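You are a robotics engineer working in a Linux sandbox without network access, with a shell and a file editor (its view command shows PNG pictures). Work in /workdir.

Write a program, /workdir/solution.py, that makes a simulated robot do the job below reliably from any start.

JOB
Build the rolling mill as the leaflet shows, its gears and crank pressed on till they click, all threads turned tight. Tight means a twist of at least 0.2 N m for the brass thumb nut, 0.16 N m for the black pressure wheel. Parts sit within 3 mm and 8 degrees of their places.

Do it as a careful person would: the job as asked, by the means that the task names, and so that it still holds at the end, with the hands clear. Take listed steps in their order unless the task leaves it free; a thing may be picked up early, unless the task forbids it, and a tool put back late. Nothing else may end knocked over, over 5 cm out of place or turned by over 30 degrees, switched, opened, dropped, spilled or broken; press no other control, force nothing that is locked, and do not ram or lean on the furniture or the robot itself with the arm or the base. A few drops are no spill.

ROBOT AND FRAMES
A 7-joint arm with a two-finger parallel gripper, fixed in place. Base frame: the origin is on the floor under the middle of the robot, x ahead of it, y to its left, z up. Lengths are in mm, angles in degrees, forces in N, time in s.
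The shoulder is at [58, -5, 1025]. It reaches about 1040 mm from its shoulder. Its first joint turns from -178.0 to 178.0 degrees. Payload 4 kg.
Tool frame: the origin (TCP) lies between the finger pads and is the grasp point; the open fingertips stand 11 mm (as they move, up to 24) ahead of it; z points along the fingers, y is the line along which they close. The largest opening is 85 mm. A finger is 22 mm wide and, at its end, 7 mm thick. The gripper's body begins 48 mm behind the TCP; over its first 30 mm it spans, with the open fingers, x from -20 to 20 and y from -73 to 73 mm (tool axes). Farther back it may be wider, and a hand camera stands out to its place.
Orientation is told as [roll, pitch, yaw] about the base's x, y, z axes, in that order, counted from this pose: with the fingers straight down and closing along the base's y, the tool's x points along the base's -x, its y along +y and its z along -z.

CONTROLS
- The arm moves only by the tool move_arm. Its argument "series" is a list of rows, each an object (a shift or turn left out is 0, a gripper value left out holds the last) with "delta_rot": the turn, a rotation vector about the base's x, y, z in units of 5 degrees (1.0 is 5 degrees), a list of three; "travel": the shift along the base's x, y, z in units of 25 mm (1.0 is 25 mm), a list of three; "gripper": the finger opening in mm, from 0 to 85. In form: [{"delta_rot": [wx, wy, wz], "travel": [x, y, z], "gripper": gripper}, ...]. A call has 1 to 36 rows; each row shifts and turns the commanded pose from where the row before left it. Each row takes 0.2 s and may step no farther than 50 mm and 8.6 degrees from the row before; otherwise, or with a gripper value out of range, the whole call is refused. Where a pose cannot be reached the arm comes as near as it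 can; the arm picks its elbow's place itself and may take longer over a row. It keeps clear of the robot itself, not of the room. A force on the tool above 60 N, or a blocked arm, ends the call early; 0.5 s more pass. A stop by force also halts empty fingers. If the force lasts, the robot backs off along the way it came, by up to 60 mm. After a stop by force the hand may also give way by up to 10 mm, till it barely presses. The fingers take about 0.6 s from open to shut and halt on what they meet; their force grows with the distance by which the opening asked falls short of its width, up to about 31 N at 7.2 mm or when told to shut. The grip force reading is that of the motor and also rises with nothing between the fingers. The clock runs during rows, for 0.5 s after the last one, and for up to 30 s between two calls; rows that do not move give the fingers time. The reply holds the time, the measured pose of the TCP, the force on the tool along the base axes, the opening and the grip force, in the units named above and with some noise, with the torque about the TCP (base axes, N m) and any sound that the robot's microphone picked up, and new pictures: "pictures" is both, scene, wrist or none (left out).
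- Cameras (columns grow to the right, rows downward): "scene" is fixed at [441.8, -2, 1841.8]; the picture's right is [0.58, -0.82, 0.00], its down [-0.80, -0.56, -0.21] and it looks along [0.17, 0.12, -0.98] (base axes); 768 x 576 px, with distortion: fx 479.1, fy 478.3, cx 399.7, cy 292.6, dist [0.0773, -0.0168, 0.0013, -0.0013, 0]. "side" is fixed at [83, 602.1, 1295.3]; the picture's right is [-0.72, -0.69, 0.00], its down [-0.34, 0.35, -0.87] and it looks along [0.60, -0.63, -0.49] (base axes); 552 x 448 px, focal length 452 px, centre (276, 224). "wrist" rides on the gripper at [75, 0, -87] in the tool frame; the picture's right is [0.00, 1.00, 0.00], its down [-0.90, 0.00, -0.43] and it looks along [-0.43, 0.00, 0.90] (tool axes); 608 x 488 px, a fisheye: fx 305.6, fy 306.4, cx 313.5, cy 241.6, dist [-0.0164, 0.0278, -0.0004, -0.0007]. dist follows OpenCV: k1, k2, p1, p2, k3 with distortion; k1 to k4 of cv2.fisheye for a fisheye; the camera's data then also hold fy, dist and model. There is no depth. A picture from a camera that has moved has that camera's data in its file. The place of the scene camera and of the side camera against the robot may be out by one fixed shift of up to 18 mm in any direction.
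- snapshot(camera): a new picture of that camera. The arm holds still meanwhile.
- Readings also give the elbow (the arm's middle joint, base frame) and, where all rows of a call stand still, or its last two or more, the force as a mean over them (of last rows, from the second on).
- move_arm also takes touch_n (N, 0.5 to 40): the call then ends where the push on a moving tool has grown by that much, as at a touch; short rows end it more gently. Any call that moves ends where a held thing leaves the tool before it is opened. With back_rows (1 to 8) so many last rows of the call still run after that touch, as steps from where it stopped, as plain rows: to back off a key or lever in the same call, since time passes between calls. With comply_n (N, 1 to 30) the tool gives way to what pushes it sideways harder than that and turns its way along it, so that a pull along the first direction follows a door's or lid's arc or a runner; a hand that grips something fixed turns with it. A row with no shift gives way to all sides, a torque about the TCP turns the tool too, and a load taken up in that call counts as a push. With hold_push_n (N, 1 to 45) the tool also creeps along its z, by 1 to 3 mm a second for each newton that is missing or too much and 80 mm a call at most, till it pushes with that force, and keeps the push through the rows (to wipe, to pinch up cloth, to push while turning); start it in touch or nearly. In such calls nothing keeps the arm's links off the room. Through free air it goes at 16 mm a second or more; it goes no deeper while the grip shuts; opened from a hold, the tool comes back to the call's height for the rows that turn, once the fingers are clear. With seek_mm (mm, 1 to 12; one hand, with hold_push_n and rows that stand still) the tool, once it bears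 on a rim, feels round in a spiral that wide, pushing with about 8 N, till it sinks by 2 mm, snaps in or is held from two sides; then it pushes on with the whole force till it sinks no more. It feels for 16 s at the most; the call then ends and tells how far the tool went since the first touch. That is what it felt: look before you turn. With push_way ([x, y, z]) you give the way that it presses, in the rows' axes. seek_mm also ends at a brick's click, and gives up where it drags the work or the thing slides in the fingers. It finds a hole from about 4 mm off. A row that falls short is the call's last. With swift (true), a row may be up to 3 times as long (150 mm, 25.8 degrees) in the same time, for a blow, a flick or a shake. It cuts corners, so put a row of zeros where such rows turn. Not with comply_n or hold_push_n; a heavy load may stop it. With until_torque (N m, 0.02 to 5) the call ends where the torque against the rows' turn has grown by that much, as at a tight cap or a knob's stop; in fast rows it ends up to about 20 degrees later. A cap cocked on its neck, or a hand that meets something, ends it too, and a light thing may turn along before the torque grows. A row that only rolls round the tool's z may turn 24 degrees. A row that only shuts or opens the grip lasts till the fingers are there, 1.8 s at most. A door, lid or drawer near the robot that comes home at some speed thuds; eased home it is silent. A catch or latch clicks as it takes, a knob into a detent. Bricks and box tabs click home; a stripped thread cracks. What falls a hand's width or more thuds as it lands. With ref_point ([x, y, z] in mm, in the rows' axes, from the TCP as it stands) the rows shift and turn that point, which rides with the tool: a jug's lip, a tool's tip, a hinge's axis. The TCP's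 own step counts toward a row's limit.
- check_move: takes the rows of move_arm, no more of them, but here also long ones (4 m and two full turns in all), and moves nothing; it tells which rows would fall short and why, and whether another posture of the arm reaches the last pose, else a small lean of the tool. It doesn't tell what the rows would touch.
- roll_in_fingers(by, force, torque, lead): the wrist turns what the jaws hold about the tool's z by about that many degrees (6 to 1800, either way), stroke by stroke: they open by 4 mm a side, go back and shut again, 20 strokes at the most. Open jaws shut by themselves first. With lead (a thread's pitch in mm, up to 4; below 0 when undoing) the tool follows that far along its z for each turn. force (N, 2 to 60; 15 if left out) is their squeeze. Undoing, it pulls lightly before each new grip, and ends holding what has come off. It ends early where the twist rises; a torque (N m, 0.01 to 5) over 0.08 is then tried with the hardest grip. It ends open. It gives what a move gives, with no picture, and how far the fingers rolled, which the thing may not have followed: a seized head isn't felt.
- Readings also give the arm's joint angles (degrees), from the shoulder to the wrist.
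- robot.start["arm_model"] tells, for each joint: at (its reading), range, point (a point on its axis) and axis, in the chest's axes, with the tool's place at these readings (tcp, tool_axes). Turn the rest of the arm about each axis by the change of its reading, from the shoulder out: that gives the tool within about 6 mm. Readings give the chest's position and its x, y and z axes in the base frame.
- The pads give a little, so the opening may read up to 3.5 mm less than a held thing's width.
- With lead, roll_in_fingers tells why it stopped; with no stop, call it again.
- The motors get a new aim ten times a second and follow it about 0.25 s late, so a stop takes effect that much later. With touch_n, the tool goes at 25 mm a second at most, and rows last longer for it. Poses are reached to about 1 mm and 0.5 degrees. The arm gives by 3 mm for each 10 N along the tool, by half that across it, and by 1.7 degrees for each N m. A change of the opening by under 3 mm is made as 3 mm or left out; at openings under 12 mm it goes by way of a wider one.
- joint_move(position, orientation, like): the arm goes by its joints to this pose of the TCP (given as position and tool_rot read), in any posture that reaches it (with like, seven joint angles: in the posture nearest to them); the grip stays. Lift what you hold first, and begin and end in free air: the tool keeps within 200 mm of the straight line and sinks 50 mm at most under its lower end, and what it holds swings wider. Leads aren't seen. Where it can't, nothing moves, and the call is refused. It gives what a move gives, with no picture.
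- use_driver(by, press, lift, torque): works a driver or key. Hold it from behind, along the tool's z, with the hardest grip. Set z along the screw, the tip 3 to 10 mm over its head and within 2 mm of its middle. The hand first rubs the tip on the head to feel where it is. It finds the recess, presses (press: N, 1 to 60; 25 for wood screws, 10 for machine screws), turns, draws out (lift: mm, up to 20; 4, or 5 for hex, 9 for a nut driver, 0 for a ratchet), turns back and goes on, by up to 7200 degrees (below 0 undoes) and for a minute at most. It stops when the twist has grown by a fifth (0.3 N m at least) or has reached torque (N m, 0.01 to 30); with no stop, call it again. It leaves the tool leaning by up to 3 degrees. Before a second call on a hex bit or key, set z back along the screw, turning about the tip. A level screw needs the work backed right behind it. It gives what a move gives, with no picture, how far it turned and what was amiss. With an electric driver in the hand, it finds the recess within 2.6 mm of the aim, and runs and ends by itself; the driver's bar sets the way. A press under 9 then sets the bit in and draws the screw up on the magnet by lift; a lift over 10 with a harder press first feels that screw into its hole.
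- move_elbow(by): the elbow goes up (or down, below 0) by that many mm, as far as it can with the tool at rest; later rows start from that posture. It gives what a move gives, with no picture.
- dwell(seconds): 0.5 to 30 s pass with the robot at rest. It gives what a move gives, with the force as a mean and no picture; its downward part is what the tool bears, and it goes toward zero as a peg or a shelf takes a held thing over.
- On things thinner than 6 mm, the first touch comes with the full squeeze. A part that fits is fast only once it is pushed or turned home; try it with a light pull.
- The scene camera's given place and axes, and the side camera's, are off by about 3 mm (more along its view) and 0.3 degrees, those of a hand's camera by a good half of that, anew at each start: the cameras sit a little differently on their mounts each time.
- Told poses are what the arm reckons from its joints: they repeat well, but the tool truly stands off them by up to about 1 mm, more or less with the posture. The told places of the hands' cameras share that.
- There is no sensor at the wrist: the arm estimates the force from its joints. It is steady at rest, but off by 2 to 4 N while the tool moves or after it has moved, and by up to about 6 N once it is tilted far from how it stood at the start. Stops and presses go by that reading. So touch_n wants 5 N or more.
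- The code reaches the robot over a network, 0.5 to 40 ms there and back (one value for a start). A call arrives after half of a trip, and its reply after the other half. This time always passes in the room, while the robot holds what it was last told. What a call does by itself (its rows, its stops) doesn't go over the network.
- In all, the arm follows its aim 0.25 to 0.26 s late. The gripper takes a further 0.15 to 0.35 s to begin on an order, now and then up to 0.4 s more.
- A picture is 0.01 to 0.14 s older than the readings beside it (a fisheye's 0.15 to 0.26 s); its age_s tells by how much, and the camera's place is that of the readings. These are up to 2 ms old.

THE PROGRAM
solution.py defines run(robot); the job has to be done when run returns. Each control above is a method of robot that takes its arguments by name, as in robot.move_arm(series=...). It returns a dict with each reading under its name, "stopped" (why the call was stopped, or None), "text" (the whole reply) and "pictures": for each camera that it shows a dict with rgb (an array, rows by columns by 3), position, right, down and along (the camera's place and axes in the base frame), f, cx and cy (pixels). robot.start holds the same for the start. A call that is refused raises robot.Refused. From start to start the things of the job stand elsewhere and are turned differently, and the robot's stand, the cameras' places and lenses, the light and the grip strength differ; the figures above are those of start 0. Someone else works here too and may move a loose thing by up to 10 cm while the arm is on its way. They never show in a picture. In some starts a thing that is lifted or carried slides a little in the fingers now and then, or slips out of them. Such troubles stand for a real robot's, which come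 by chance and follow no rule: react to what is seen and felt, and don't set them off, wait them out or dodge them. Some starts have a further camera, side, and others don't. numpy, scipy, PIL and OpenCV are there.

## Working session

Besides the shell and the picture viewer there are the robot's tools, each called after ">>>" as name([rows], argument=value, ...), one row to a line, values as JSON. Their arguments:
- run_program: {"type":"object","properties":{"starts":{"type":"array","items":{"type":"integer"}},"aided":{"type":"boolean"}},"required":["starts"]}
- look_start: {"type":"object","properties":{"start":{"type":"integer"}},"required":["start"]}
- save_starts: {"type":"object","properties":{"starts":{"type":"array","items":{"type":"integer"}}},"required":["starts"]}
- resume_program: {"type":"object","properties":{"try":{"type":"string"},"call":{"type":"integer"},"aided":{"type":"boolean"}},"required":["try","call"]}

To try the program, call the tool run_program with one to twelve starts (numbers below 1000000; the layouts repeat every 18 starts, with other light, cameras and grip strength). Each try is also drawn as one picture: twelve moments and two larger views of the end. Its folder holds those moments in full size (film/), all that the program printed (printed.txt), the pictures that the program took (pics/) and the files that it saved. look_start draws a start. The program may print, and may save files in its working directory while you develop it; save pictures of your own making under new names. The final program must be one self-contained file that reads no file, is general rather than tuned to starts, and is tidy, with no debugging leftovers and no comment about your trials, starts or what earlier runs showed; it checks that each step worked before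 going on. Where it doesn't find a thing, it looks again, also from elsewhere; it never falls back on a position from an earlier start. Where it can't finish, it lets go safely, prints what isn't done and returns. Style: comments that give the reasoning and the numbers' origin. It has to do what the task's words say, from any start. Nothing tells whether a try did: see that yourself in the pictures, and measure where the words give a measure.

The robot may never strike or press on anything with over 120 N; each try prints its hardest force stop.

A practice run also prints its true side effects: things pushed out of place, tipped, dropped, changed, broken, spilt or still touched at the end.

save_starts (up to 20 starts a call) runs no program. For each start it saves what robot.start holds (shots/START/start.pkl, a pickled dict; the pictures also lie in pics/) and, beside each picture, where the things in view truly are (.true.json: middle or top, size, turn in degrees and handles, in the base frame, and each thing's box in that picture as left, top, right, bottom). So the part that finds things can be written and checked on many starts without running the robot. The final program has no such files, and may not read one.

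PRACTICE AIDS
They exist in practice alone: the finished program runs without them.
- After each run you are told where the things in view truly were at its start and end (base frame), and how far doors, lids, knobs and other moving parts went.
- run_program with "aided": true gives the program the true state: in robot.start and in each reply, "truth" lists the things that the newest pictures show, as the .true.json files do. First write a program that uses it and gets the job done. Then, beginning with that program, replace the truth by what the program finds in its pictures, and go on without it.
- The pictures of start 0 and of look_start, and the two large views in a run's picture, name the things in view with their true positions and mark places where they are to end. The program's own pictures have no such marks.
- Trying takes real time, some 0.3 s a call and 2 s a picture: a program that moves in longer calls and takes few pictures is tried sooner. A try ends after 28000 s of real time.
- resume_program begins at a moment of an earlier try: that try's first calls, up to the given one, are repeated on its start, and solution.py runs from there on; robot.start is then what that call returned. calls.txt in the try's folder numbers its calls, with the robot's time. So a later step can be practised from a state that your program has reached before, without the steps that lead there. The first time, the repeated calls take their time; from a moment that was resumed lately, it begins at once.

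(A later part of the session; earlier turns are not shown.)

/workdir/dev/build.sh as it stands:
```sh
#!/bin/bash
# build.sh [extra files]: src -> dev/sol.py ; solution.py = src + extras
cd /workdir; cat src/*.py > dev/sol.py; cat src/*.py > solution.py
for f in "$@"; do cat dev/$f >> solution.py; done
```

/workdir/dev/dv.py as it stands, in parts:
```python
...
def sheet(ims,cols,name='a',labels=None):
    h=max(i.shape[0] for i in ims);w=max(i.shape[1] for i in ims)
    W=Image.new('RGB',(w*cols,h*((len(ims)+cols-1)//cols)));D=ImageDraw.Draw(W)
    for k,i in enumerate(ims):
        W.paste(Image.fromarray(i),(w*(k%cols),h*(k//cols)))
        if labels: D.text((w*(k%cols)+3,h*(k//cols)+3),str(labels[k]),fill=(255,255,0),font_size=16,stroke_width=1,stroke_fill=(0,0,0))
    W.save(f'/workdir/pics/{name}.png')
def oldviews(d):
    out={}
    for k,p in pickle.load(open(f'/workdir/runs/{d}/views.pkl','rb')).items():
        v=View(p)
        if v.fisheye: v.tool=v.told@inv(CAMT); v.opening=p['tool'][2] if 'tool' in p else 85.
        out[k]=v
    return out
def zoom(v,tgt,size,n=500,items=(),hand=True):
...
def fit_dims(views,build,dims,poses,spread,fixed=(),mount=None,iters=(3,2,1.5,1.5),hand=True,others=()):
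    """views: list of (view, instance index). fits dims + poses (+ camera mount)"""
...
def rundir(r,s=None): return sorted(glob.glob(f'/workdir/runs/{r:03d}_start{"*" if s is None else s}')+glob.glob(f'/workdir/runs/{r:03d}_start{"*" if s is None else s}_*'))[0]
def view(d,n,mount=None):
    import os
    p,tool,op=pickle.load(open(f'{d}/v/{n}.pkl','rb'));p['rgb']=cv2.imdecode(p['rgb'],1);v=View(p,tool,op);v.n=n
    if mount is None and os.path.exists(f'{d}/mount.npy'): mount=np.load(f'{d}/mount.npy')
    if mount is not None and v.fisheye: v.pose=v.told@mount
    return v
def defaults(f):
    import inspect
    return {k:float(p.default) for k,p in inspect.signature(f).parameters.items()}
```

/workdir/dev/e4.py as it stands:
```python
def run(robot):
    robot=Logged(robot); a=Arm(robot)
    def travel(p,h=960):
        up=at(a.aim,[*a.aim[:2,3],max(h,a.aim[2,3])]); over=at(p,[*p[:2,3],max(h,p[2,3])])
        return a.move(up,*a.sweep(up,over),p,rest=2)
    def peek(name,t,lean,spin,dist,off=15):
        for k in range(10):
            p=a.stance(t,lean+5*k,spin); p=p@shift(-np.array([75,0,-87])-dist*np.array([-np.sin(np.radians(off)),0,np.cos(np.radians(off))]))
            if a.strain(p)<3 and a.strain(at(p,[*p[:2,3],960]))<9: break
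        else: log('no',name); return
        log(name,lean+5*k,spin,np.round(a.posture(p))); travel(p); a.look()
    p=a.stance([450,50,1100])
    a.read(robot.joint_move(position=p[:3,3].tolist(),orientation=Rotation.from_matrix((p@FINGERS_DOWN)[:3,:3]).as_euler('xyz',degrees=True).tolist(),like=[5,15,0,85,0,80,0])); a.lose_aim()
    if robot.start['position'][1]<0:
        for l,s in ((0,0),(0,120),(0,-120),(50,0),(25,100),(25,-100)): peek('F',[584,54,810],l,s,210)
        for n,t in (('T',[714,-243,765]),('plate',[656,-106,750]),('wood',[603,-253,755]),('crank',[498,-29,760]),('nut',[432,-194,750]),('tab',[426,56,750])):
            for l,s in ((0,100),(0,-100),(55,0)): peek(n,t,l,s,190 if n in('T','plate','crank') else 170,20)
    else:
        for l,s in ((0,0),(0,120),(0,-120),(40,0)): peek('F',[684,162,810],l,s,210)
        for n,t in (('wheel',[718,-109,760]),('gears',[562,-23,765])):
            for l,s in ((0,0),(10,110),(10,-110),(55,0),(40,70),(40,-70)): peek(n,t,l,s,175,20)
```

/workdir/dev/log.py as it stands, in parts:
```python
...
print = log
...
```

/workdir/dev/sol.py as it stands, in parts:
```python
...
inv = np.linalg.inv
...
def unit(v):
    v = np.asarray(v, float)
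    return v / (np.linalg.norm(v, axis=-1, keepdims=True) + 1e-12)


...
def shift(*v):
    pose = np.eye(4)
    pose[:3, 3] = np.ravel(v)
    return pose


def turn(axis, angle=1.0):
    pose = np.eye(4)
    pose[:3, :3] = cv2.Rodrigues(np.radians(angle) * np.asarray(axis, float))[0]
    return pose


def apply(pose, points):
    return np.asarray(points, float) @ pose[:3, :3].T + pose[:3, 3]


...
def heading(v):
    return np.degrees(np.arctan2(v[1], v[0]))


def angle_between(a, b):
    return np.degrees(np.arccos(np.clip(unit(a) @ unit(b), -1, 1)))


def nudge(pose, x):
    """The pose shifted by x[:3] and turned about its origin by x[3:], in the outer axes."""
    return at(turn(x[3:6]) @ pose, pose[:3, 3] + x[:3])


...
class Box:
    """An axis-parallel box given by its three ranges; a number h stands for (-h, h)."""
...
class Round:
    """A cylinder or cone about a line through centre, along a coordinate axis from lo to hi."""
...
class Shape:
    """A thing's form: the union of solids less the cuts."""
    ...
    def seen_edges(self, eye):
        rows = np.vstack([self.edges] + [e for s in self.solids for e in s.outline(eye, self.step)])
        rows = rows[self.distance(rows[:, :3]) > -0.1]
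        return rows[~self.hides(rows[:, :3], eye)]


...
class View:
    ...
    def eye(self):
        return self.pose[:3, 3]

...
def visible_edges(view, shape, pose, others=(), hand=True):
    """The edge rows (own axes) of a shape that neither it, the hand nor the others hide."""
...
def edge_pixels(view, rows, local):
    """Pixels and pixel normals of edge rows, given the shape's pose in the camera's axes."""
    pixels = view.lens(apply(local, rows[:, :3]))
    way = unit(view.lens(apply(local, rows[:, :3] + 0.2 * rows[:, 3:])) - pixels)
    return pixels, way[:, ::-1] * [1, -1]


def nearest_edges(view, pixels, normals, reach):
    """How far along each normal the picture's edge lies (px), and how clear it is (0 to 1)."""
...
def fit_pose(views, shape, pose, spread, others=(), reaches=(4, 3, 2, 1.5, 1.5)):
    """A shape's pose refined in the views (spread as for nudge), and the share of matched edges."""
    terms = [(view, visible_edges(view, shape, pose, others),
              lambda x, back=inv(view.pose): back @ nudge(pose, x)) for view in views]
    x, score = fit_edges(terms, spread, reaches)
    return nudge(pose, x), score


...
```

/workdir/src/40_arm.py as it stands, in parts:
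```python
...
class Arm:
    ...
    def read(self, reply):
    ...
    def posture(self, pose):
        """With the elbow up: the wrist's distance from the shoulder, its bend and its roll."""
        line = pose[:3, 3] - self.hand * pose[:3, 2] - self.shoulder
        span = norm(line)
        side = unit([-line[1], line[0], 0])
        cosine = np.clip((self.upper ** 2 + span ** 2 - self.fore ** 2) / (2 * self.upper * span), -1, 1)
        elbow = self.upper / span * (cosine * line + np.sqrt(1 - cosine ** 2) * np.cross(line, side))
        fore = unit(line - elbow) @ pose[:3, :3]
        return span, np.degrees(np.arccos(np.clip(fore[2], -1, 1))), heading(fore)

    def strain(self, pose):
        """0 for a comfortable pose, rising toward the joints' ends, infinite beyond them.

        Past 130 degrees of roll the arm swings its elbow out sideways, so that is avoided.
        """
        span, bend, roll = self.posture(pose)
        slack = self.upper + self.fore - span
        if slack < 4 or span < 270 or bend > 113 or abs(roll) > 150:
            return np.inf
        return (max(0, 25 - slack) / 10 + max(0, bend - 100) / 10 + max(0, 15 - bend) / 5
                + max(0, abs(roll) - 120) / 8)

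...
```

```bash
cd /workdir; head -19 runs/008_start12/log.txt; grep -h -v -E "^  (#|view)" runs/008_start1[26]/log.txt | tr '\n' ';'; grep -h -E "reach|stop" runs/008_start1[26]/log.txt
```

```text
  #1 t9 join position=[450.0 50.0 1100.0] orientation=[0.0 0.0 -172.69] like=[5 15 0 85 0 80 0] p[450.3 49.9 1099.9] F[-0.2 -1.2 -0.3] T[0.22 -0.11 -0.14] o85.2 g0.0 j[0 84 0 84 0] 
F 0 0 [548.  63.  -0.]
  #2 t11 move n9 p[563.2 51.9 925.8] F[-0.7 -1.3 -0.7] T[0.17 -0.17 -0.03] o85.2 g0.0 j[1 84 0 63 1] 
  view 1
F 0 120 [577.  66. 122.]
  #4 t16 move n20 p[596.5 37.3 925.6] F[-1.0 -1.6 -0.7] T[0.39 -0.11 -0.08] o85.2 g0.1 j[-27 77 18 68 108] 
  view 2
F 0 -120 [ 577.   66. -122.]
  #6 t23 move n35 p[593.2 71.5 926.0] F[-1.6 -0.6 -0.5] T[0.06 -0.21 -0.17] o85.2 g0.0 j[29 78 -18 68 -108] 
  view 3
no F
F 25 100 [391.  19. 107.]
  #8 t31 move n35 p[540.3 28.6 916.1] F[-0.4 0.8 -0.1] T[-0.04 -0.19 -0.2] o85.2 g0.1 j[-21 117 18 20 86] 
  view 4
F 25 -100 [ 391.   19. -107.]
  #10 t38 move n30 p[535.3 69.1 916.3] F[-0.8 1.4 0.1] T[-0.12 -0.19 -0.16] o85.2 g0.1 j[21 118 -18 20 -85] 
  view 5
T 5 100 [679.  71. 101.]
  #12 t44 move n31 p[703.2 -250.0 856.5] F[-0.6 -0.9 -0.7] T[0.17 -0.21 -0.02] o85.2 g0.1 j[-13 46 11 71 96] 
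F 0 0 [548.  63.  -0.];F 0 120 [577.  66. 122.];F 0 -120 [ 577.   66. -122.];no F;F 25 100 [391.  19. 107.];F 25 -100 [ 391.   19. -107.];T 5 100 [679.  71. 101.];T 5 -100 [ 679.   71. -101.];no T;plate 0 100 [620.  64. 101.];plate 0 -100 [ 620.   64. -101.];no plate;wood 0 100 [613.  61. 102.];wood 0 -100 [ 613.   61. -102.];no wood;crank 0 100 [461.  45. 101.];crank 0 -100 [ 461.   45. -101.];no crank;nut 0 100 [436.  38. 102.];nut 0 -100 [ 436.   38. -102.];no nut;tab 0 100 [389.  33. 103.];tab 0 -100 [ 389.   33. -103.];no tab;F 0 0 [659.  78.  -0.];F 0 120 [688.  84. 122.];F 0 -120 [ 688.   84. -122.];no F;wheel 0 0 [663.  71.  -0.];wheel 10 110 [616.  52. 112.];wheel 10 -110 [ 616.   52. -112.];no wheel;wheel 40 70 [ 415.   15. -113.];wheel 40 -70 [415.  15. 113.];gears 0 0 [504.  48.  -0.];gears 10 110 [457.  33. 112.];gears 10 -110 [ 457.   33. -112.];no gears;no gears;no gears;
```

```bash
cd /workdir/dev; python3 - <<'E'
s=open('../src/40_arm.py').read()
s=s.replace('''        fore = unit(line - elbow) @ pose[:3, :3]
        return span, np.degrees(np.arccos(np.clip(fore[2], -1, 1))), heading(fore)
''','''        fore = unit(line - elbow)
        # Where the fingers point above the forearm's line, the wrist bends the other way.
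        way = 1 if np.cross(fore, pose[:3, 2]) @ side > 0 else -1
        return span, angle_between(fore, pose[:3, 2]), heading(way * fore @ pose[:3, :3])
''').replace(''' + max(0, 15 - bend) / 5
                + max(0, abs(roll) - 120) / 8)''',''' + max(0, abs(roll) - 120) / 8)''')
open('../src/40_arm.py','w').write(s)
s=open('e4.py').read()
s=s.replace('((0,0),(0,120),(0,-120),(50,0),(25,100),(25,-100))','((50,0),(70,0))').replace('((0,100),(0,-100),(55,0))','((65,0),)').replace('((0,0),(0,120),(0,-120),(40,0))','((50,0),)').replace('((0,0),(10,110),(10,-110),(55,0),(40,70),(40,-70))','((65,0),)').replace("190 if n in('T','plate','crank') else 170,20","260 if n=='plate' else 220,25").replace('175,20','200,25')
open('e4.py','w').write(s)
E
./build.sh log.py e4.py
```

```text
(no output)
```

>>> run_program(starts=[12,16], aided=true)

```text
start 12: the program ran to its end; ended at 13 s after 3 calls; force stops 0; side effects: none; picture: runs/009_start12/film.png
truly, at the start (base frame, mm): 
truly, at the end (base frame, mm):

start 16: the program ran to its end; ended at 15 s after 5 calls; force stops 0; side effects: none; picture: runs/009_start16/film.png
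truly, at the start (base frame, mm): 
truly, at the end (base frame, mm):
```

```bash
cd /workdir; cat runs/009_start1[26]/log.txt | cut -c1-200
```

```text
  #1 t9 join position=[450.0 50.0 1100.0] orientation=[0.0 0.0 -172.69] like=[5 15 0 85 0 80 0] p[450.6 50.0 1100.0] F[-0.2 -1.3 0.1] T[0.22 -0.11 -0.11] o85.2 g0.0 j[0 84 0 85 0] 
no F
no F
T 65 0 [329.  68.  -0.]
  #2 t13 move n18 p[624.9 -210.5 828.5] F[0.3 0.6 0.9] T[-0.15 0.18 -0.14] o85.2 g0.0 j[29 130 7 -70 -26] 
  view 1
no plate
no wood
no crank
no nut
no tab
  #1 t8 join position=[450.0 50.0 1100.0] orientation=[0.0 0.0 -172.71] like=[5 15 0 85 0 80 0] p[449.8 50.0 1100.2] F[1.2 1.9 1.2] T[-0.35 0.15 0.26] o85.2 g0.1 j[-3 84 0 85 0] 
F 50 0 [309.  37.  -0.]
  #2 t11 move n14 p[585.2 136.3 868.5] F[1.5 2.2 3.1] T[-0.5 0.57 0.1] o85.2 g0.1 j[-1 133 -1 -37 1] 
  view 1
wheel 65 0 [317.  74.  -0.]
  #4 t15 move n16 p[637.4 -95.4 807.8] F[1.1 2.8 3.4] T[-0.01 0.58 -0.05] o85.2 g0.2 j[5 132 1 -74 -5] 
  view 2
no gears
```

```bash
cd /workdir/dev; cat > t.py <<'E'
from dv import *
d=rundir(8,12);e=rundir(8,16)
L=[(d,6,[714,-243,765],90),(d,7,[714,-243,765],90),(rundir(9,12),1,[714,-243,765],90),(rundir(9,12),1,[735,-318,765],80),(d,8,[656,-106,750],150),(d,10,[603,-253,755],130),(d,12,[498,-29,760],90),(d,13,[498,-29,760],90),(d,14,[432,-194,750],60),(d,16,[426,56,750],90),(rundir(9,16),2,[718,-109,760],90),(e,5,[718,-109,760],90),(e,9,[718,-109,760],90),(e,11,[562,-23,765],110),(rundir(9,16),1,[684,162,810],170)]
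sheet([zoom(view(a,n),np.array(t,float),s,400) for a,n,t,s in L],5)
E
python3 t.py
```

```text
(no output)
```

View /workdir/pics/a.png

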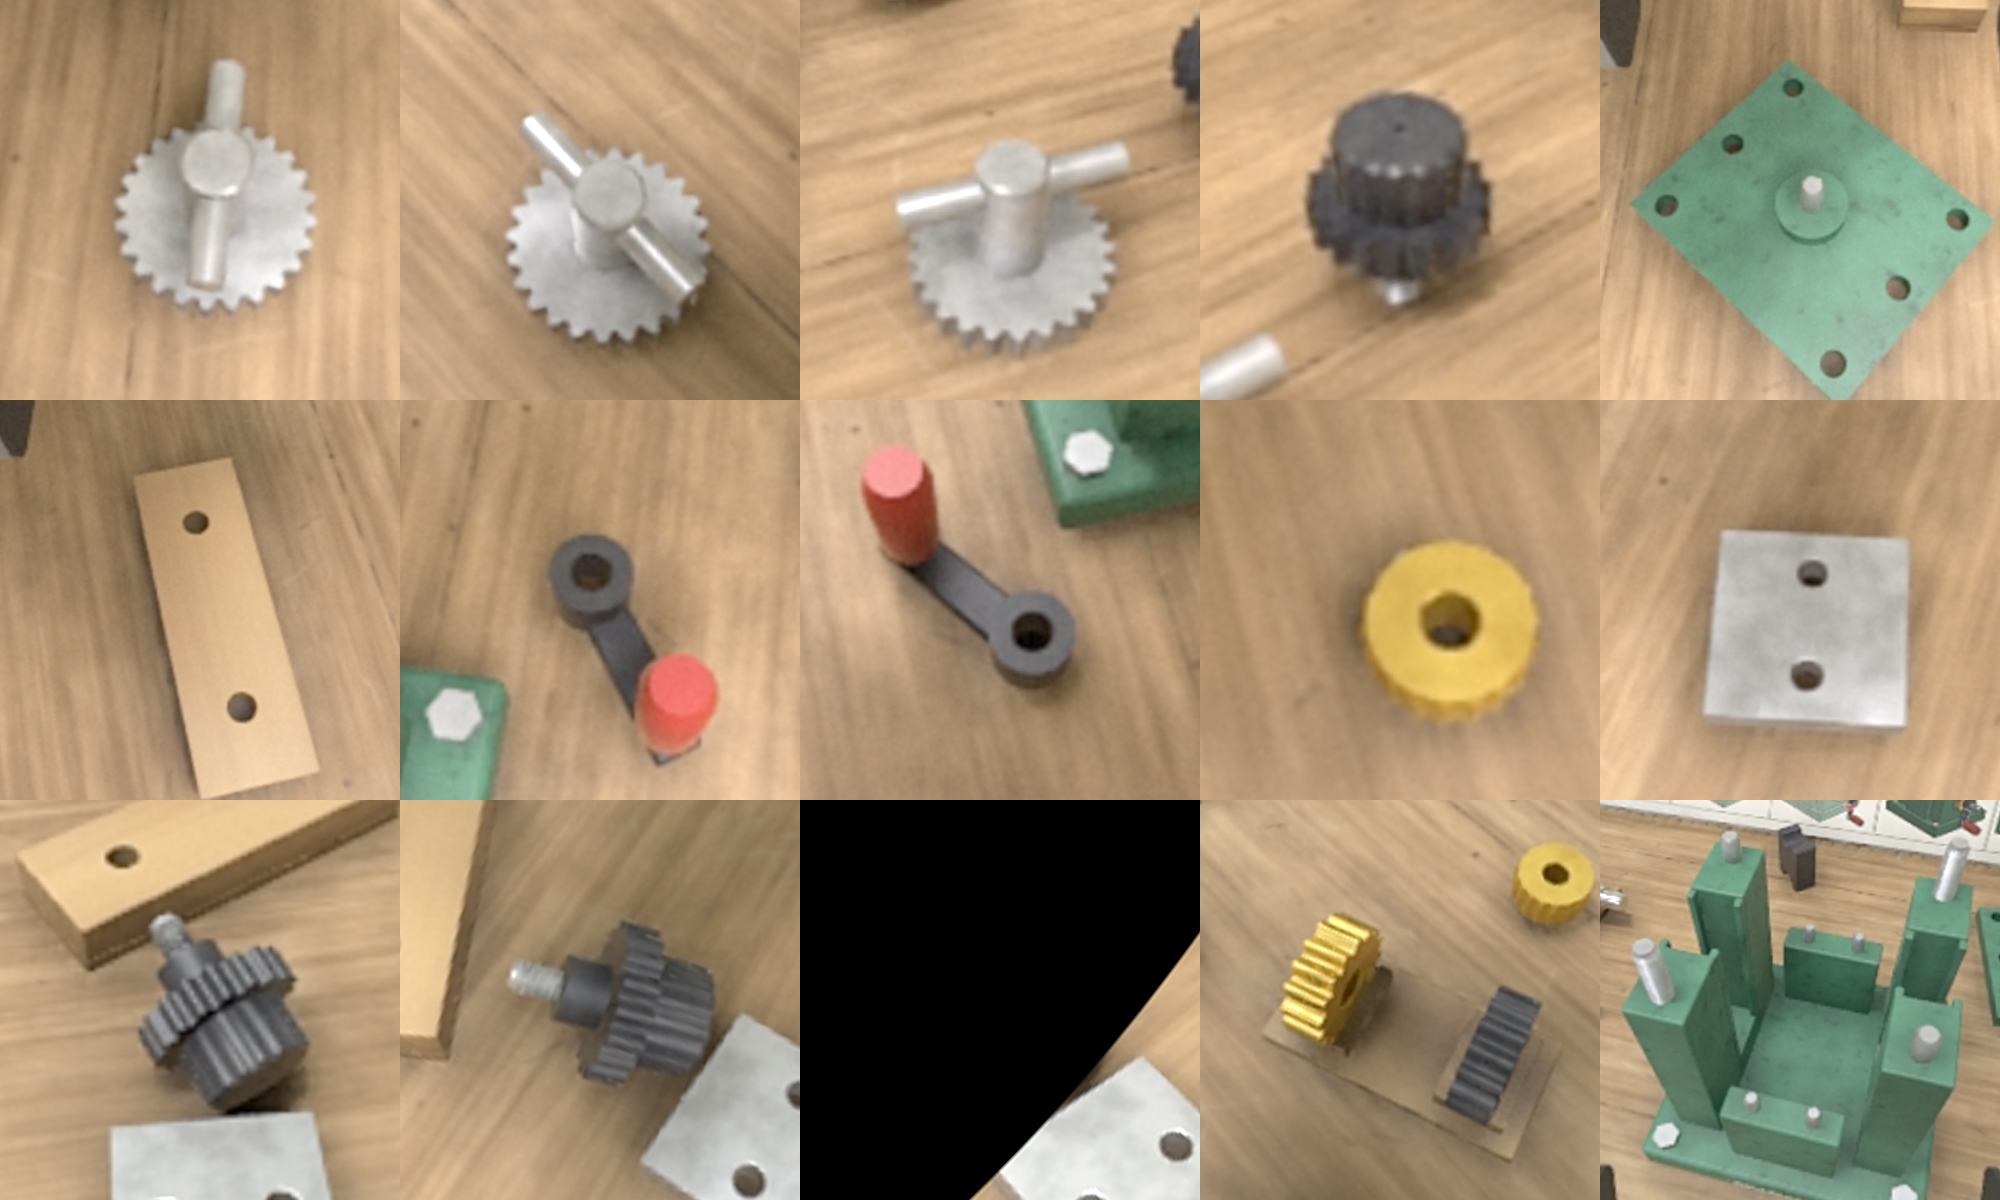

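```bash
cd /workdir/dev; cat > dims.py <<'E'
from dv import *
def frame(bu=65.8,bv=62,bh=12,ui=31.4,uo=52.6,vo=43.7,vs=14.9,vl=11.4,li=33.8,lo=50.2,top=109.5,sill=30.7,pu=23.7,pi=38.4,po=51.5,ph=58,du=42,dv=35,dr=3.2,dh=122.6,sr=3.9,sh=134,gu=12,gv=45,gr=2.3,gh=69.5):
    S=[Box(bu,bv,(0,bh))];C=[]
    for s in (-1,1):
        S+=[Box((s*ui,s*uo),vo,(bh,top)),Box(pu,(s*pi,s*po),(bh,ph))]
        C+=[Box((s*li,s*lo),vs,(sill,top)),Box((s*ui,s*uo),vl,(sill,top))]
        S+=[Round(Z,top,dh-1.5,dr,centre=(s*du,-s*dv,0)),Round(Z,dh-1.5,dh,dr,dr-.7,centre=(s*du,-s*dv,0)),Round(Z,top,sh-1,sr,centre=(s*du,s*dv,0)),Round(Z,sh-1,sh,sr,sr-.6,centre=(s*du,s*dv,0))]
        for t in (-1,1): S+=[Round(Z,ph,gh-1,gr,centre=(t*gu,s*gv,0)),Round(Z,gh-1,gh,gr,gr-.6,centre=(t*gu,s*gv,0))]
    return Shape(S,C,step=2)
def low(t=7,l=14,h=16,r=7): return Shape([Box(t,l,(0,h))],[Round(X,-t,t,r,centre=(0,0,h))],1)
def up(t=7,l=14,h=16,r=7): return Shape([Box(t,l,(0,h))],[Round(X,-t,t,r)],1)
def sp(t=7,l=14,h=32,r=7): return Shape([Box(t,l,(0,h))],[Round(X,-t,t,r),Round(X,-t,t,r,centre=(0,0,h))],1)
def longr(R=16,b=29,a=52,r1=6,x1=56,r2=5,x2=70,r3=4,x3=87): return Shape([Round(X,-b,b,R),Round(X,-a,-b,r1),Round(X,b,x1,r1),Round(X,x1,x2,r2),Round(X,x2,x3,r3)],step=1)
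def shortr(R=16,b=29,a=52,r1=6,x1=56,r2=5,x2=72): return Shape([Round(X,-b,b,R),Round(X,-a,-b,r1),Round(X,b,x1,r1),Round(X,x1,x2,r2)],step=1)
def tab(a=22,b=22,h=8,r=3.3,g=12,o=0): return Shape([Box(a,(o-b,o+b),(0,h))],[Round(Z,0,h,r,centre=(s*g,0,0)) for s in (-1,1)],1)
def plate(a=52,b=44,h=8,r1=4,r2=4.6,r3=4,du=42,dv=35,wu=42,br=12,bh=18,pr=3,ph=32): return Shape([Box(a,b,(0,h)),Round(Z,h,bh,br),Round(Z,bh,ph,pr)],[Round(Z,0,h,r,centre=(s*u,s*v,0)) for s in (-1,1) for r,u,v in ((r1,du,-dv),(r2,du,dv),(r3,wu,0))],1)
def nut(R=12,h=14,r=4.2): return Shape([Round(Z,0,h,R)],[Round(Z,0,h,r)],1)
def wheel(sr=4,sh=11,nr=7,nh=22,gr=17,gh=30,kr=12.5,kh=44): return Shape([Round(Z,0,sh,sr),Round(Z,sh,nh,nr),Round(Z,nh,gh,gr),Round(Z,gh,kh,kr)],step=1)
def tee(R=22,h=8,r=7,H=40,br=3.5,bl=24,bh=34): return Shape([Round(Z,0,h,R),Round(Z,h,H,r),Round(X,-bl,bl,br,centre=(0,0,bh))],step=1)
def crank(R=9.5,h=13,r=4.5,w=5,t=5,l=41,L=36,hr=7,hr2=6,hh=42): return Shape([Round(Z,0,h,R),Box((0,l),w,(0,t)),Round(Z,t,t+8,hr2,hr,centre=(L,0,0)),Round(Z,t+8,hh-6,hr,centre=(L,0,0)),Round(Z,hh-6,hh,hr,hr2,centre=(L,0,0))],[Round(Z,0,h,r)],1)
def gear(R=17,t=6,r=5.5): return Shape([Round(X,-t,t,R)],[Round(X,-t,t,r)],1)
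def wood(a=52,b=17,h=18,r=4.5,g=30): return Shape([Box(a,b,(0,h))],[Round(Z,2,h,r,centre=(s*g,0,0)) for s in (-1,1)],1.5)
def search(vs,sh,c,yaws,rng=8,st=4,pre=np.eye(4)):
    best=[]
    for y in yaws:
        p=shift(c)@turn(Z,y)@pre;rows=[visible_edges(v,sh,p)[::2] for v in vs]
        for dx in np.arange(-rng,rng+1,st):
            for dy in np.arange(-rng,rng+1,st):
                q=shift(dx,dy,0)@p
                best.append((sum(nearest_edges(v,*edge_pixels(v,r,inv(v.pose)@q),3)[1].mean() for v,r in zip(vs,rows) if len(r)),q))
    best.sort(key=lambda b:-b[0])
    return max((fit_pose(vs,sh,q,[5,5,.01,0,0,5],reaches=(6,4,3,2)) for _,q in best[:8]),key=lambda r:r[1])[0]
E
cat > t.py <<'E'
from dims import *
V=oldviews('005_start0');A={n:view(rundir(8,12),n) for n in range(1,18)};A[0]=view(rundir(9,12),1)
B={n:view(rundir(8,16),n) for n in range(1,12)};B[20]=view(rundir(9,16),1);B[21]=view(rundir(9,16),2)
zs=[]
for W,ks,p in ((V,[k for k in V if k[0]=='F' or k in('over','plate135')],shift(652.5,96.5,742)@turn(Z,-45)),(A,[1,2,3,4,5,8,9],None),(B,[1,2,3,20],None)):
    if p is None:
        c=(584,54) if W is A else (684,162)
        p=max((fit_pose([W[k] for k in ks[:3]],frame(),search([W[k] for k in ks[:2]],frame(),c+(z,),(-95,-90,-85),15,5),[5,5,5,0,0,5],reaches=(8,6,4,3,2)) for z in (736,742,748)),key=lambda r:r[1])[0]
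    d,p,m=fit_dims([(W[k],0) for k in ks],frame,defaults(frame),[p],[1,1,1,0,0,1],mount=np.zeros(6),iters=(4,3,2,1.5,1.2),fixed=['top'])
    for v in W.values(): v.pose=v.told@nudge(np.eye(4),m)
    zs.append(p[0][2,3])
ims=[];F=[1,1,1,0,0,1]
def do(f,W,ks,c,yaws,sp=F,pre=np.eye(4),size=90,**k):
    vs=[W[q] for q in ks];print(f.__name__,end=': ')
    d,p,_=fit_dims([(v,0) for v in vs],f,defaults(f),[search(vs[:3],f(),c,yaws,pre=pre)],sp,iters=(5,4,3,2,1.5,1.5),**k)
    ims.append(zoom(vs[0],apply(p[0],f().middle),size,400,[(f(**d),p[0])]))
z=zs[0];lo=['low80o','low0o','low0','low80']
do(low,V,lo,(474,50,z),range(0,180,15),size=50);do(up,V,lo,(508,95,z),range(0,180,15),size=50);do(sp,V,['sp0o','sp70o','sp0','sp70'],(443,228,z),range(0,180,15),size=60)
do(longr,V,['rol50o','rol50'],(529,281,765),[-26.5],size=170);do(shortr,V,['rol50o','rol50'],(559,346,762),[-27],size=150)
do(wheel,V,['wheel20o','wheel90o','wheel20','wheel90','Fo3'],(619.5,-104,z),[0],[1,1,1,0,0,0],size=60)
do(gear,V,['gears45o','gears135','gears45','wheel20o'],(745,-62,764),range(-80,-40,10),size=60);do(gear,V,['gears135','gears45o','gears45','wheel20o','Fo3'],(768,-106,764),range(-80,-40,10),size=60)
z=zs[1]
do(tab,A,[16,17,4,5],(426,56,z),range(0,180,10));do(plate,A,[8,9,1,5],(656,-106,z),range(0,180,6),size=150);do(nut,A,[14,15,12],(428,-198,z),[0],[1,1,1,0,0,0],size=50)
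do(tee,A,[0,6,7],(714,-247,z),range(0,180,10));do(crank,A,[13,12,16,17,4],(510,-44,z),range(100,170,8));do(wood,A,[10,11,8],(603,-253,z),range(0,180,8),size=130)
z=zs[2]
do(wheel,B,[5,21,4,6,7,8],(718,-109,z+17),range(0,360,15),[1,1,1,1,1,1],pre=turn(Y,110)@shift(0,0,-26),size=70)
sheet(ims,5)
E
time python3 t.py
```

```text
bu=65.74, bv=61.85, bh=12.96, ui=31.38, uo=52.60, vo=43.66, vs=14.88, vl=11.37, li=33.78, lo=50.18, sill=30.73(±0.2), pu=23.69, pi=38.41, po=51.55, ph=57.96, du=41.91, dv=35.01, dr=3.19, dh=122.51, sr=3.73, sh=134.34, gu=12.03, gv=45.04, gr=2.34, gh=68.86 | score 0.63 rms 0.41
  pose [652.44  96.28 742.03] yaw -44.87 [0. 0. 1.]
  mount [-0.45 -0.15 -1.91 -0.13  0.13 -0.11]
bu=65.33, bv=61.38, bh=14.36, ui=31.38, uo=52.65, vo=43.57, vs=15.07, vl=11.33, li=33.97, lo=50.27, sill=31.28(±0.3), pu=23.62, pi=38.45, po=51.62, ph=58.25, du=41.96, dv=35.01, dr=3.03, dh=122.48, sr=3.76, sh=134.14, gu=11.99, gv=44.91, gr=2.22, gh=69.15 | score 0.73 rms 0.34
  pose [579.5   57.31 741.88] yaw -90.02 [0. 0. 1.]
  mount [ 0.72 -0.91 -0.85 -0.13  0.2   0.12]
bu=66.36(±0.3), bv=62.32(±0.3), bh=13.17(±0.4), ui=31.57, uo=53.35(±0.2), vo=44.17(±0.2), vs=15.23, vl=11.50, li=34.19(±0.2), lo=50.98(±0.2), sill=30.09(±0.5), pu=23.87, pi=38.98(±0.2), po=52.35(±0.2), ph=57.66(±0.3), du=42.41(±0.2), dv=35.40, dr=3.01, dh=122.75(±0.2), sr=3.79, sh=134.38(±0.2), gu=12.16, gv=45.44(±0.2), gr=2.28, gh=68.65(±0.2) | score 0.73 rms 0.38
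  pose [680.57 156.19 741.73] yaw -90.00 [0. 0. 1.]
  mount [-0.11  0.91 -2.96 -0.13  0.11  0.01]
low: t=7.48, l=13.85, h=19.14(±0.2), r=7.29 | score 0.63 rms 0.40
  pose [473.57  49.63 740.22] yaw 24.36 [0. 0. 1.]
up: t=7.45, l=14.33, h=18.66(±0.2), r=6.66(±0.2) | score 0.64 rms 0.43
  pose [506.18  95.7  740.34] yaw 150.37 [0. 0. 1.]
sp: t=7.21, l=14.23, h=33.45(±0.2), r=7.16 | score 0.74 rms 0.43
  pose [443.27 227.83 741.4 ] yaw 164.58 [0. 0. 1.]
longr: R=16.81, b=29.20, a=53.50(±0.2), r1=6.77, x1=54.86(±0.2), r2=5.07, x2=67.68(±0.3), r3=3.78, x3=84.46(±0.3) | score 0.62 rms 0.44
  pose [530.65 279.76 762.92] yaw -26.01 [0. 0. 1.]
shortr: R=16.91, b=29.46, a=53.52(±0.2), r1=6.82, x1=55.23(±0.2), r2=5.39, x2=67.64(±0.3) | score 0.72 rms 0.37
  pose [561.34 342.65 762.66] yaw -25.88 [0. 0. 1.]
wheel: sr=4.11(±0.2), sh=11.51(±0.9), nr=10.01(±0.8), nh=19.75(±0.4), gr=18.07, gh=28.61(±0.3), kr=13.09, kh=41.49(±0.3) | score 0.53 rms 0.52
  pose [ 619.55 -103.7   742.08] yaw -3.40 [0. 0. 1.]
gear: R=16.61, t=6.20, r=5.24(±0.2) | score 0.40 rms 0.52
  pose [744.28 -61.48 762.66] yaw -65.51 [0. 0. 1.]
gear: R=17.17, t=6.47, r=2.65(±0.4) | score 0.43 rms 0.55
  pose [ 764.52 -106.44  763.59] yaw -66.96 [0. 0. 1.]
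tab: Traceback (most recent call last):
  File "/workdir/dev/t.py", line 23, in <module>
    do(tab,A,[16,17,4,5],(426,56,z),range(0,180,10));do(plate,A,[8,9,1,5],(656,-106,z),range(0,180,6),size=150);do(nut,A,[14,15,12],(428,-198,z),[0],[1,1,1,0,0,0],size=50)
    ~~^^^^^^^^^^^^^^^^^^^^^^^^^^^^^^^^^^^^^^^^^^^^^^
  File "/workdir/dev/t.py", line 15, in do
    d,p,_=fit_dims([(v,0) for v in vs],f,defaults(f),[search(vs[:3],f(),c,yaws,pre=pre)],sp,iters=(5,4,3,2,1.5,1.5),**k)
          ~~~~~~~~^^^^^^^^^^^^^^^^^^^^^^^^^^^^^^^^^^^^^^^^^^^^^^^^^^^^^^^^^^^^^^^^^^^^^^^^^^^^^^^^^^^^^^^^^^^^^^^^^^^^^^
  File "/workdir/dev/dv.py", line 55, in fit_dims
    J=np.vstack(J);r=np.hstack(r);w=np.hstack(w);s=np.zeros(N)
    return _nx.concatenate(arrs, 0, dtype=dtype, casting=casting)
           ~~~~~~~~~~~~~~~^^^^^^^^^^^^^^^^^^^^^^^^^^^^^^^^^^^^^^^
ValueError: need at least one array to concatenate

real	0m27.895s
user	0m29.398s
sys	0m0.372s
```

View /workdir/pics/a.png

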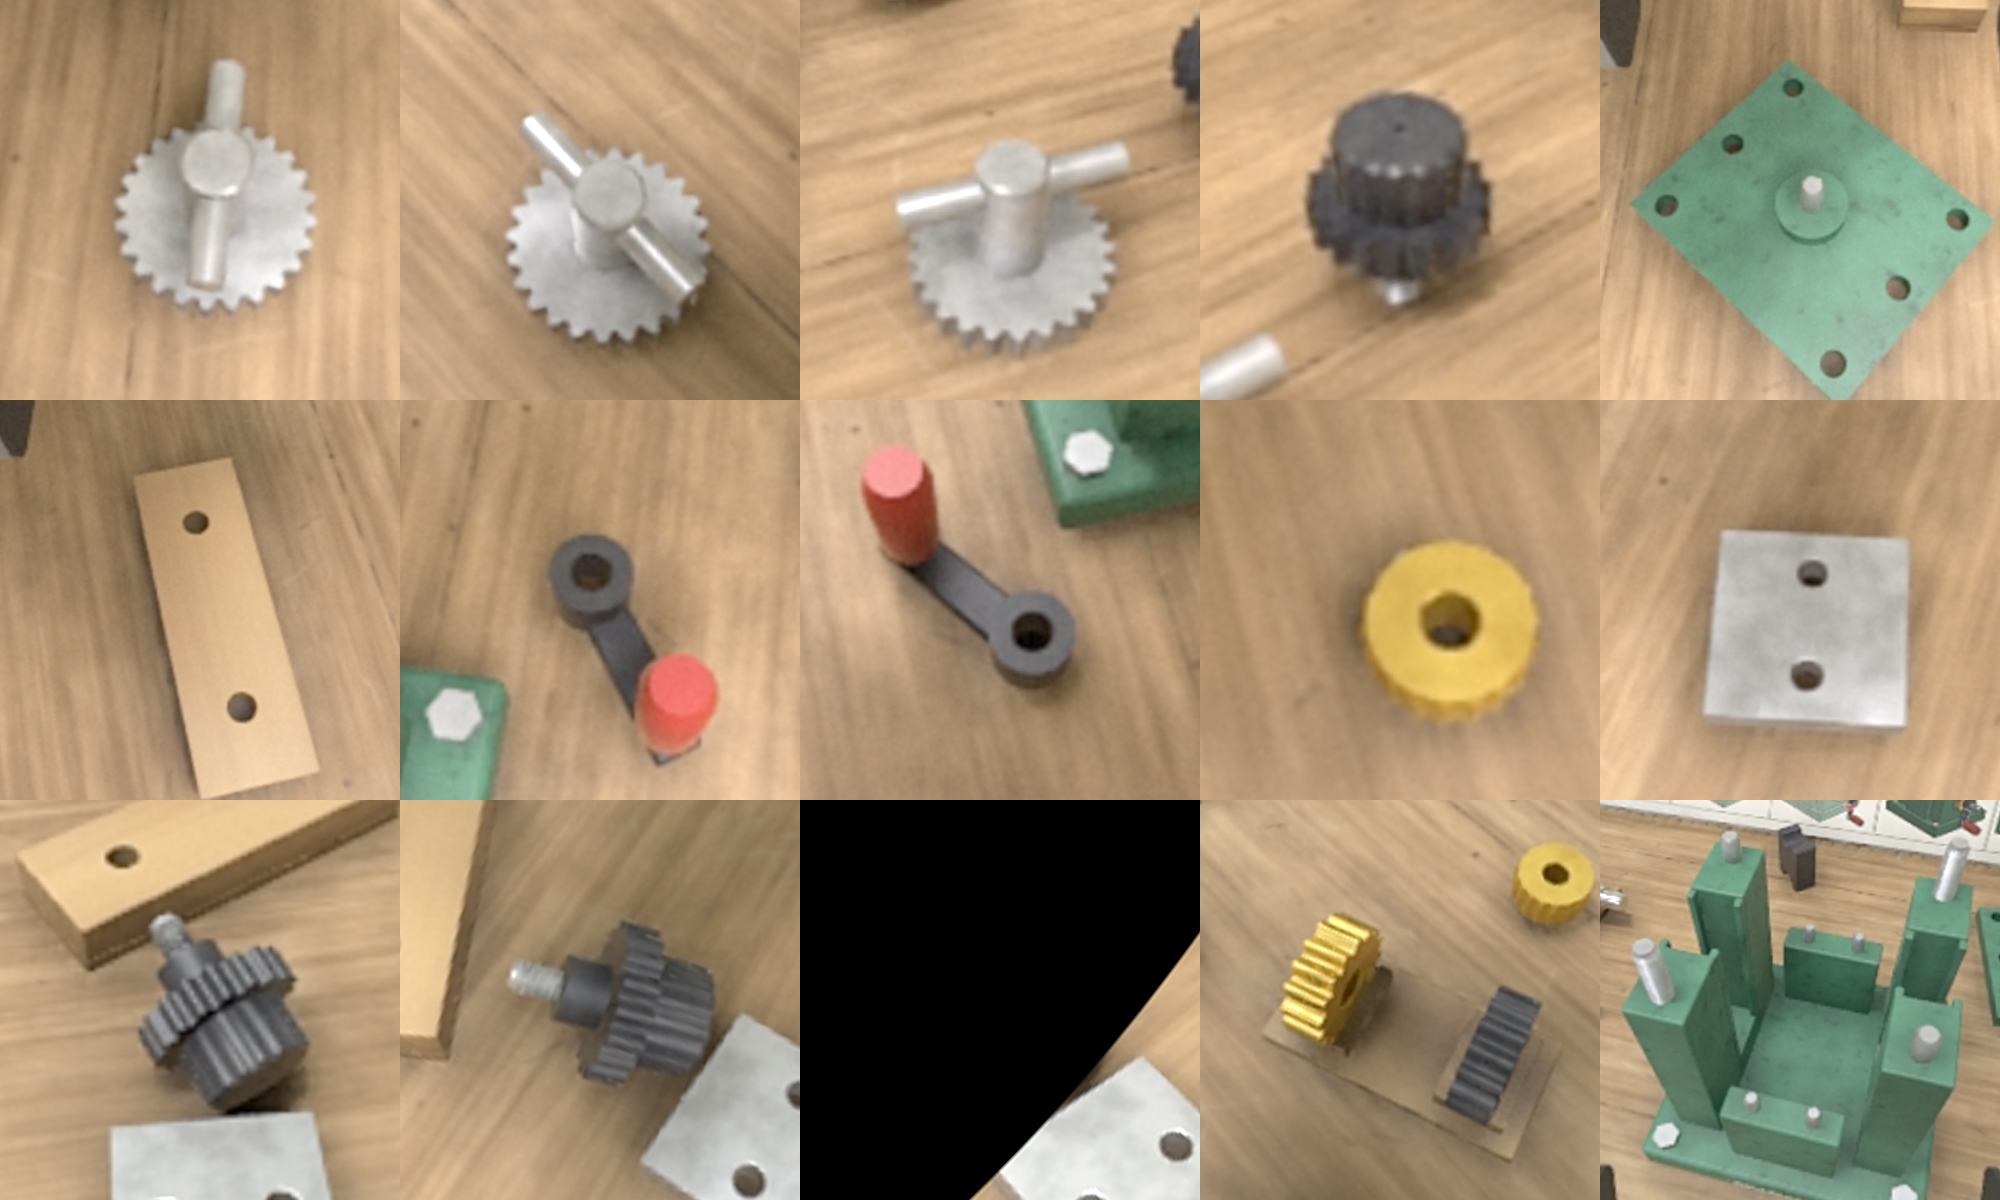

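```bash
cd /workdir/dev; cat > t2.py <<'E'
from dims import *
v=view(rundir(8,12),16);sh=tab();p=shift(426,56,740)
print(len(sh.edges),len(sh.seen_edges(apply(inv(p),v.eye))),len(visible_edges(v,sh,p,hand=False)),len(visible_edges(v,sh,p)),v.tool,v.eye)
print(fit_pose([v],sh,p,[5,5,.01,0,0,5]))
E
python3 t2.py
```

```text
468 346 346 346 [[ -0.32   0.95   0.   429.6 ]
 [  0.95   0.32  -0.    40.5 ]
 [ -0.    -0.    -1.   823.  ]
 [  0.     0.     0.     1.  ]] [404.9 112.3 910. ]
(array([[  1.  ,   0.  ,   0.  , 427.14],
       [ -0.  ,   1.  ,   0.  ,  56.7 ],
       [  0.  ,   0.  ,   1.  , 740.  ],
       [  0.  ,   0.  ,   0.  ,   1.  ]]), 0.14130166172981262)
```

```bash
cd /workdir/dev; cat > t2.py <<'E'
from dims import *
vs=[view(rundir(8,12),n) for n in (16,17,4,5)]
p=search(vs[:3],tab(),(426,56,742),range(0,180,10));print(p)
fit_dims([(v,0) for v in vs],tab,defaults(tab),[p],[1,1,1,0,0,1],iters=(5,))
E
python3 t2.py
```

```text
[[ -0.3   -0.95   0.   422.08]
 [  0.95  -0.3    0.    60.44]
 [  0.     0.     1.   742.  ]
 [  0.     0.     0.     1.  ]]
a=21.79, b=21.57, h=0.95(±0.3), r=3.10, g=11.85, o=-0.56 | score 0.55 rms 1.13
  pose [422.64  60.77 750.17] yaw 107.17 [0. 0. 1.]
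```

```bash
cd /workdir/dev; sed -i 's/def tab(a=22,b=22,h=8/def tab(a=22,b=22,h=10/; s/^z=zs\[1\]/z=zs[1]-1.8;F[2]=0/; s/^z=zs\[0\];/z=zs[0]-1.8;/; s/(428,-198,z),\[0\],\[1,1,1,0,0,0\]/(428,-198,z),[0],[1,1,0,0,0,0]/' dims.py t.py; python3 t.py | tail -20
```

```text
wheel: sr=4.10(±0.2), sh=11.29(±0.9), nr=9.76(±0.8), nh=19.81(±0.3), gr=18.08, gh=28.54(±0.3), kr=13.04, kh=41.53(±0.3) | score 0.52 rms 0.52
  pose [ 619.55 -103.66  742.05] yaw -8.89 [0. 0. 1.]
gear: R=16.61, t=6.20, r=5.24(±0.2) | score 0.40 rms 0.52
  pose [744.28 -61.48 762.66] yaw -65.51 [0. 0. 1.]
gear: R=17.17, t=6.47, r=2.65(±0.4) | score 0.43 rms 0.55
  pose [ 764.52 -106.44  763.59] yaw -66.96 [0. 0. 1.]
tab: a=22.06, b=21.75, h=9.54, r=3.26, g=12.00, o=0.04 | score 0.80 rms 0.29
  pose [423.12  61.3  740.07] yaw 107.12 [0. 0. 1.]
plate: a=53.01, b=43.98, h=8.60, r1=4.15, r2=4.10, r3=4.13, du=42.02, dv=35.03, wu=41.97, br=12.95, bh=18.24(±0.2), pr=3.16, ph=35.80(±0.3) | score 0.86 rms 0.27
  pose [ 652.87 -101.09  740.09] yaw 139.79 [0. 0. 1.]
nut: R=12.13, h=16.06, r=4.15 | score 0.79 rms 0.34
  pose [ 427.9  -186.59  740.08] yaw -3.48 [0. 0. 1.]
tee: R=24.57, h=7.43(±0.2), r=8.06, H=37.81(±0.2), br=3.39, bl=26.03, bh=30.87(±0.2) | score 0.43 rms 0.49
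  pose [ 711.49 -246.75  740.08] yaw 90.41 [0. 0. 1.]
crank: R=9.86, h=14.67, r=4.66, w=5.94, t=1.89(±0.2), l=45.73, L=38.78, hr=7.70, hr2=6.13, hh=43.44 | score 0.83 rms 0.37
  pose [502.42 -36.8  740.07] yaw 124.25 [0. 0. 1.]
wood: a=54.92, b=17.99, h=15.72, r=4.19, g=31.93 | score 0.84 rms 0.37
  pose [ 599.62 -247.94  740.07] yaw 89.94 [0. 0. 1.]
wheel: sr=3.50, sh=11.57, nr=7.80, nh=21.91, gr=18.57, gh=30.19, kr=13.19, kh=44.44 | score 0.61 rms 0.46
  pose [ 738.17 -103.51  764.32] yaw 23.65 [-0.88 -0.37 -0.29]
```

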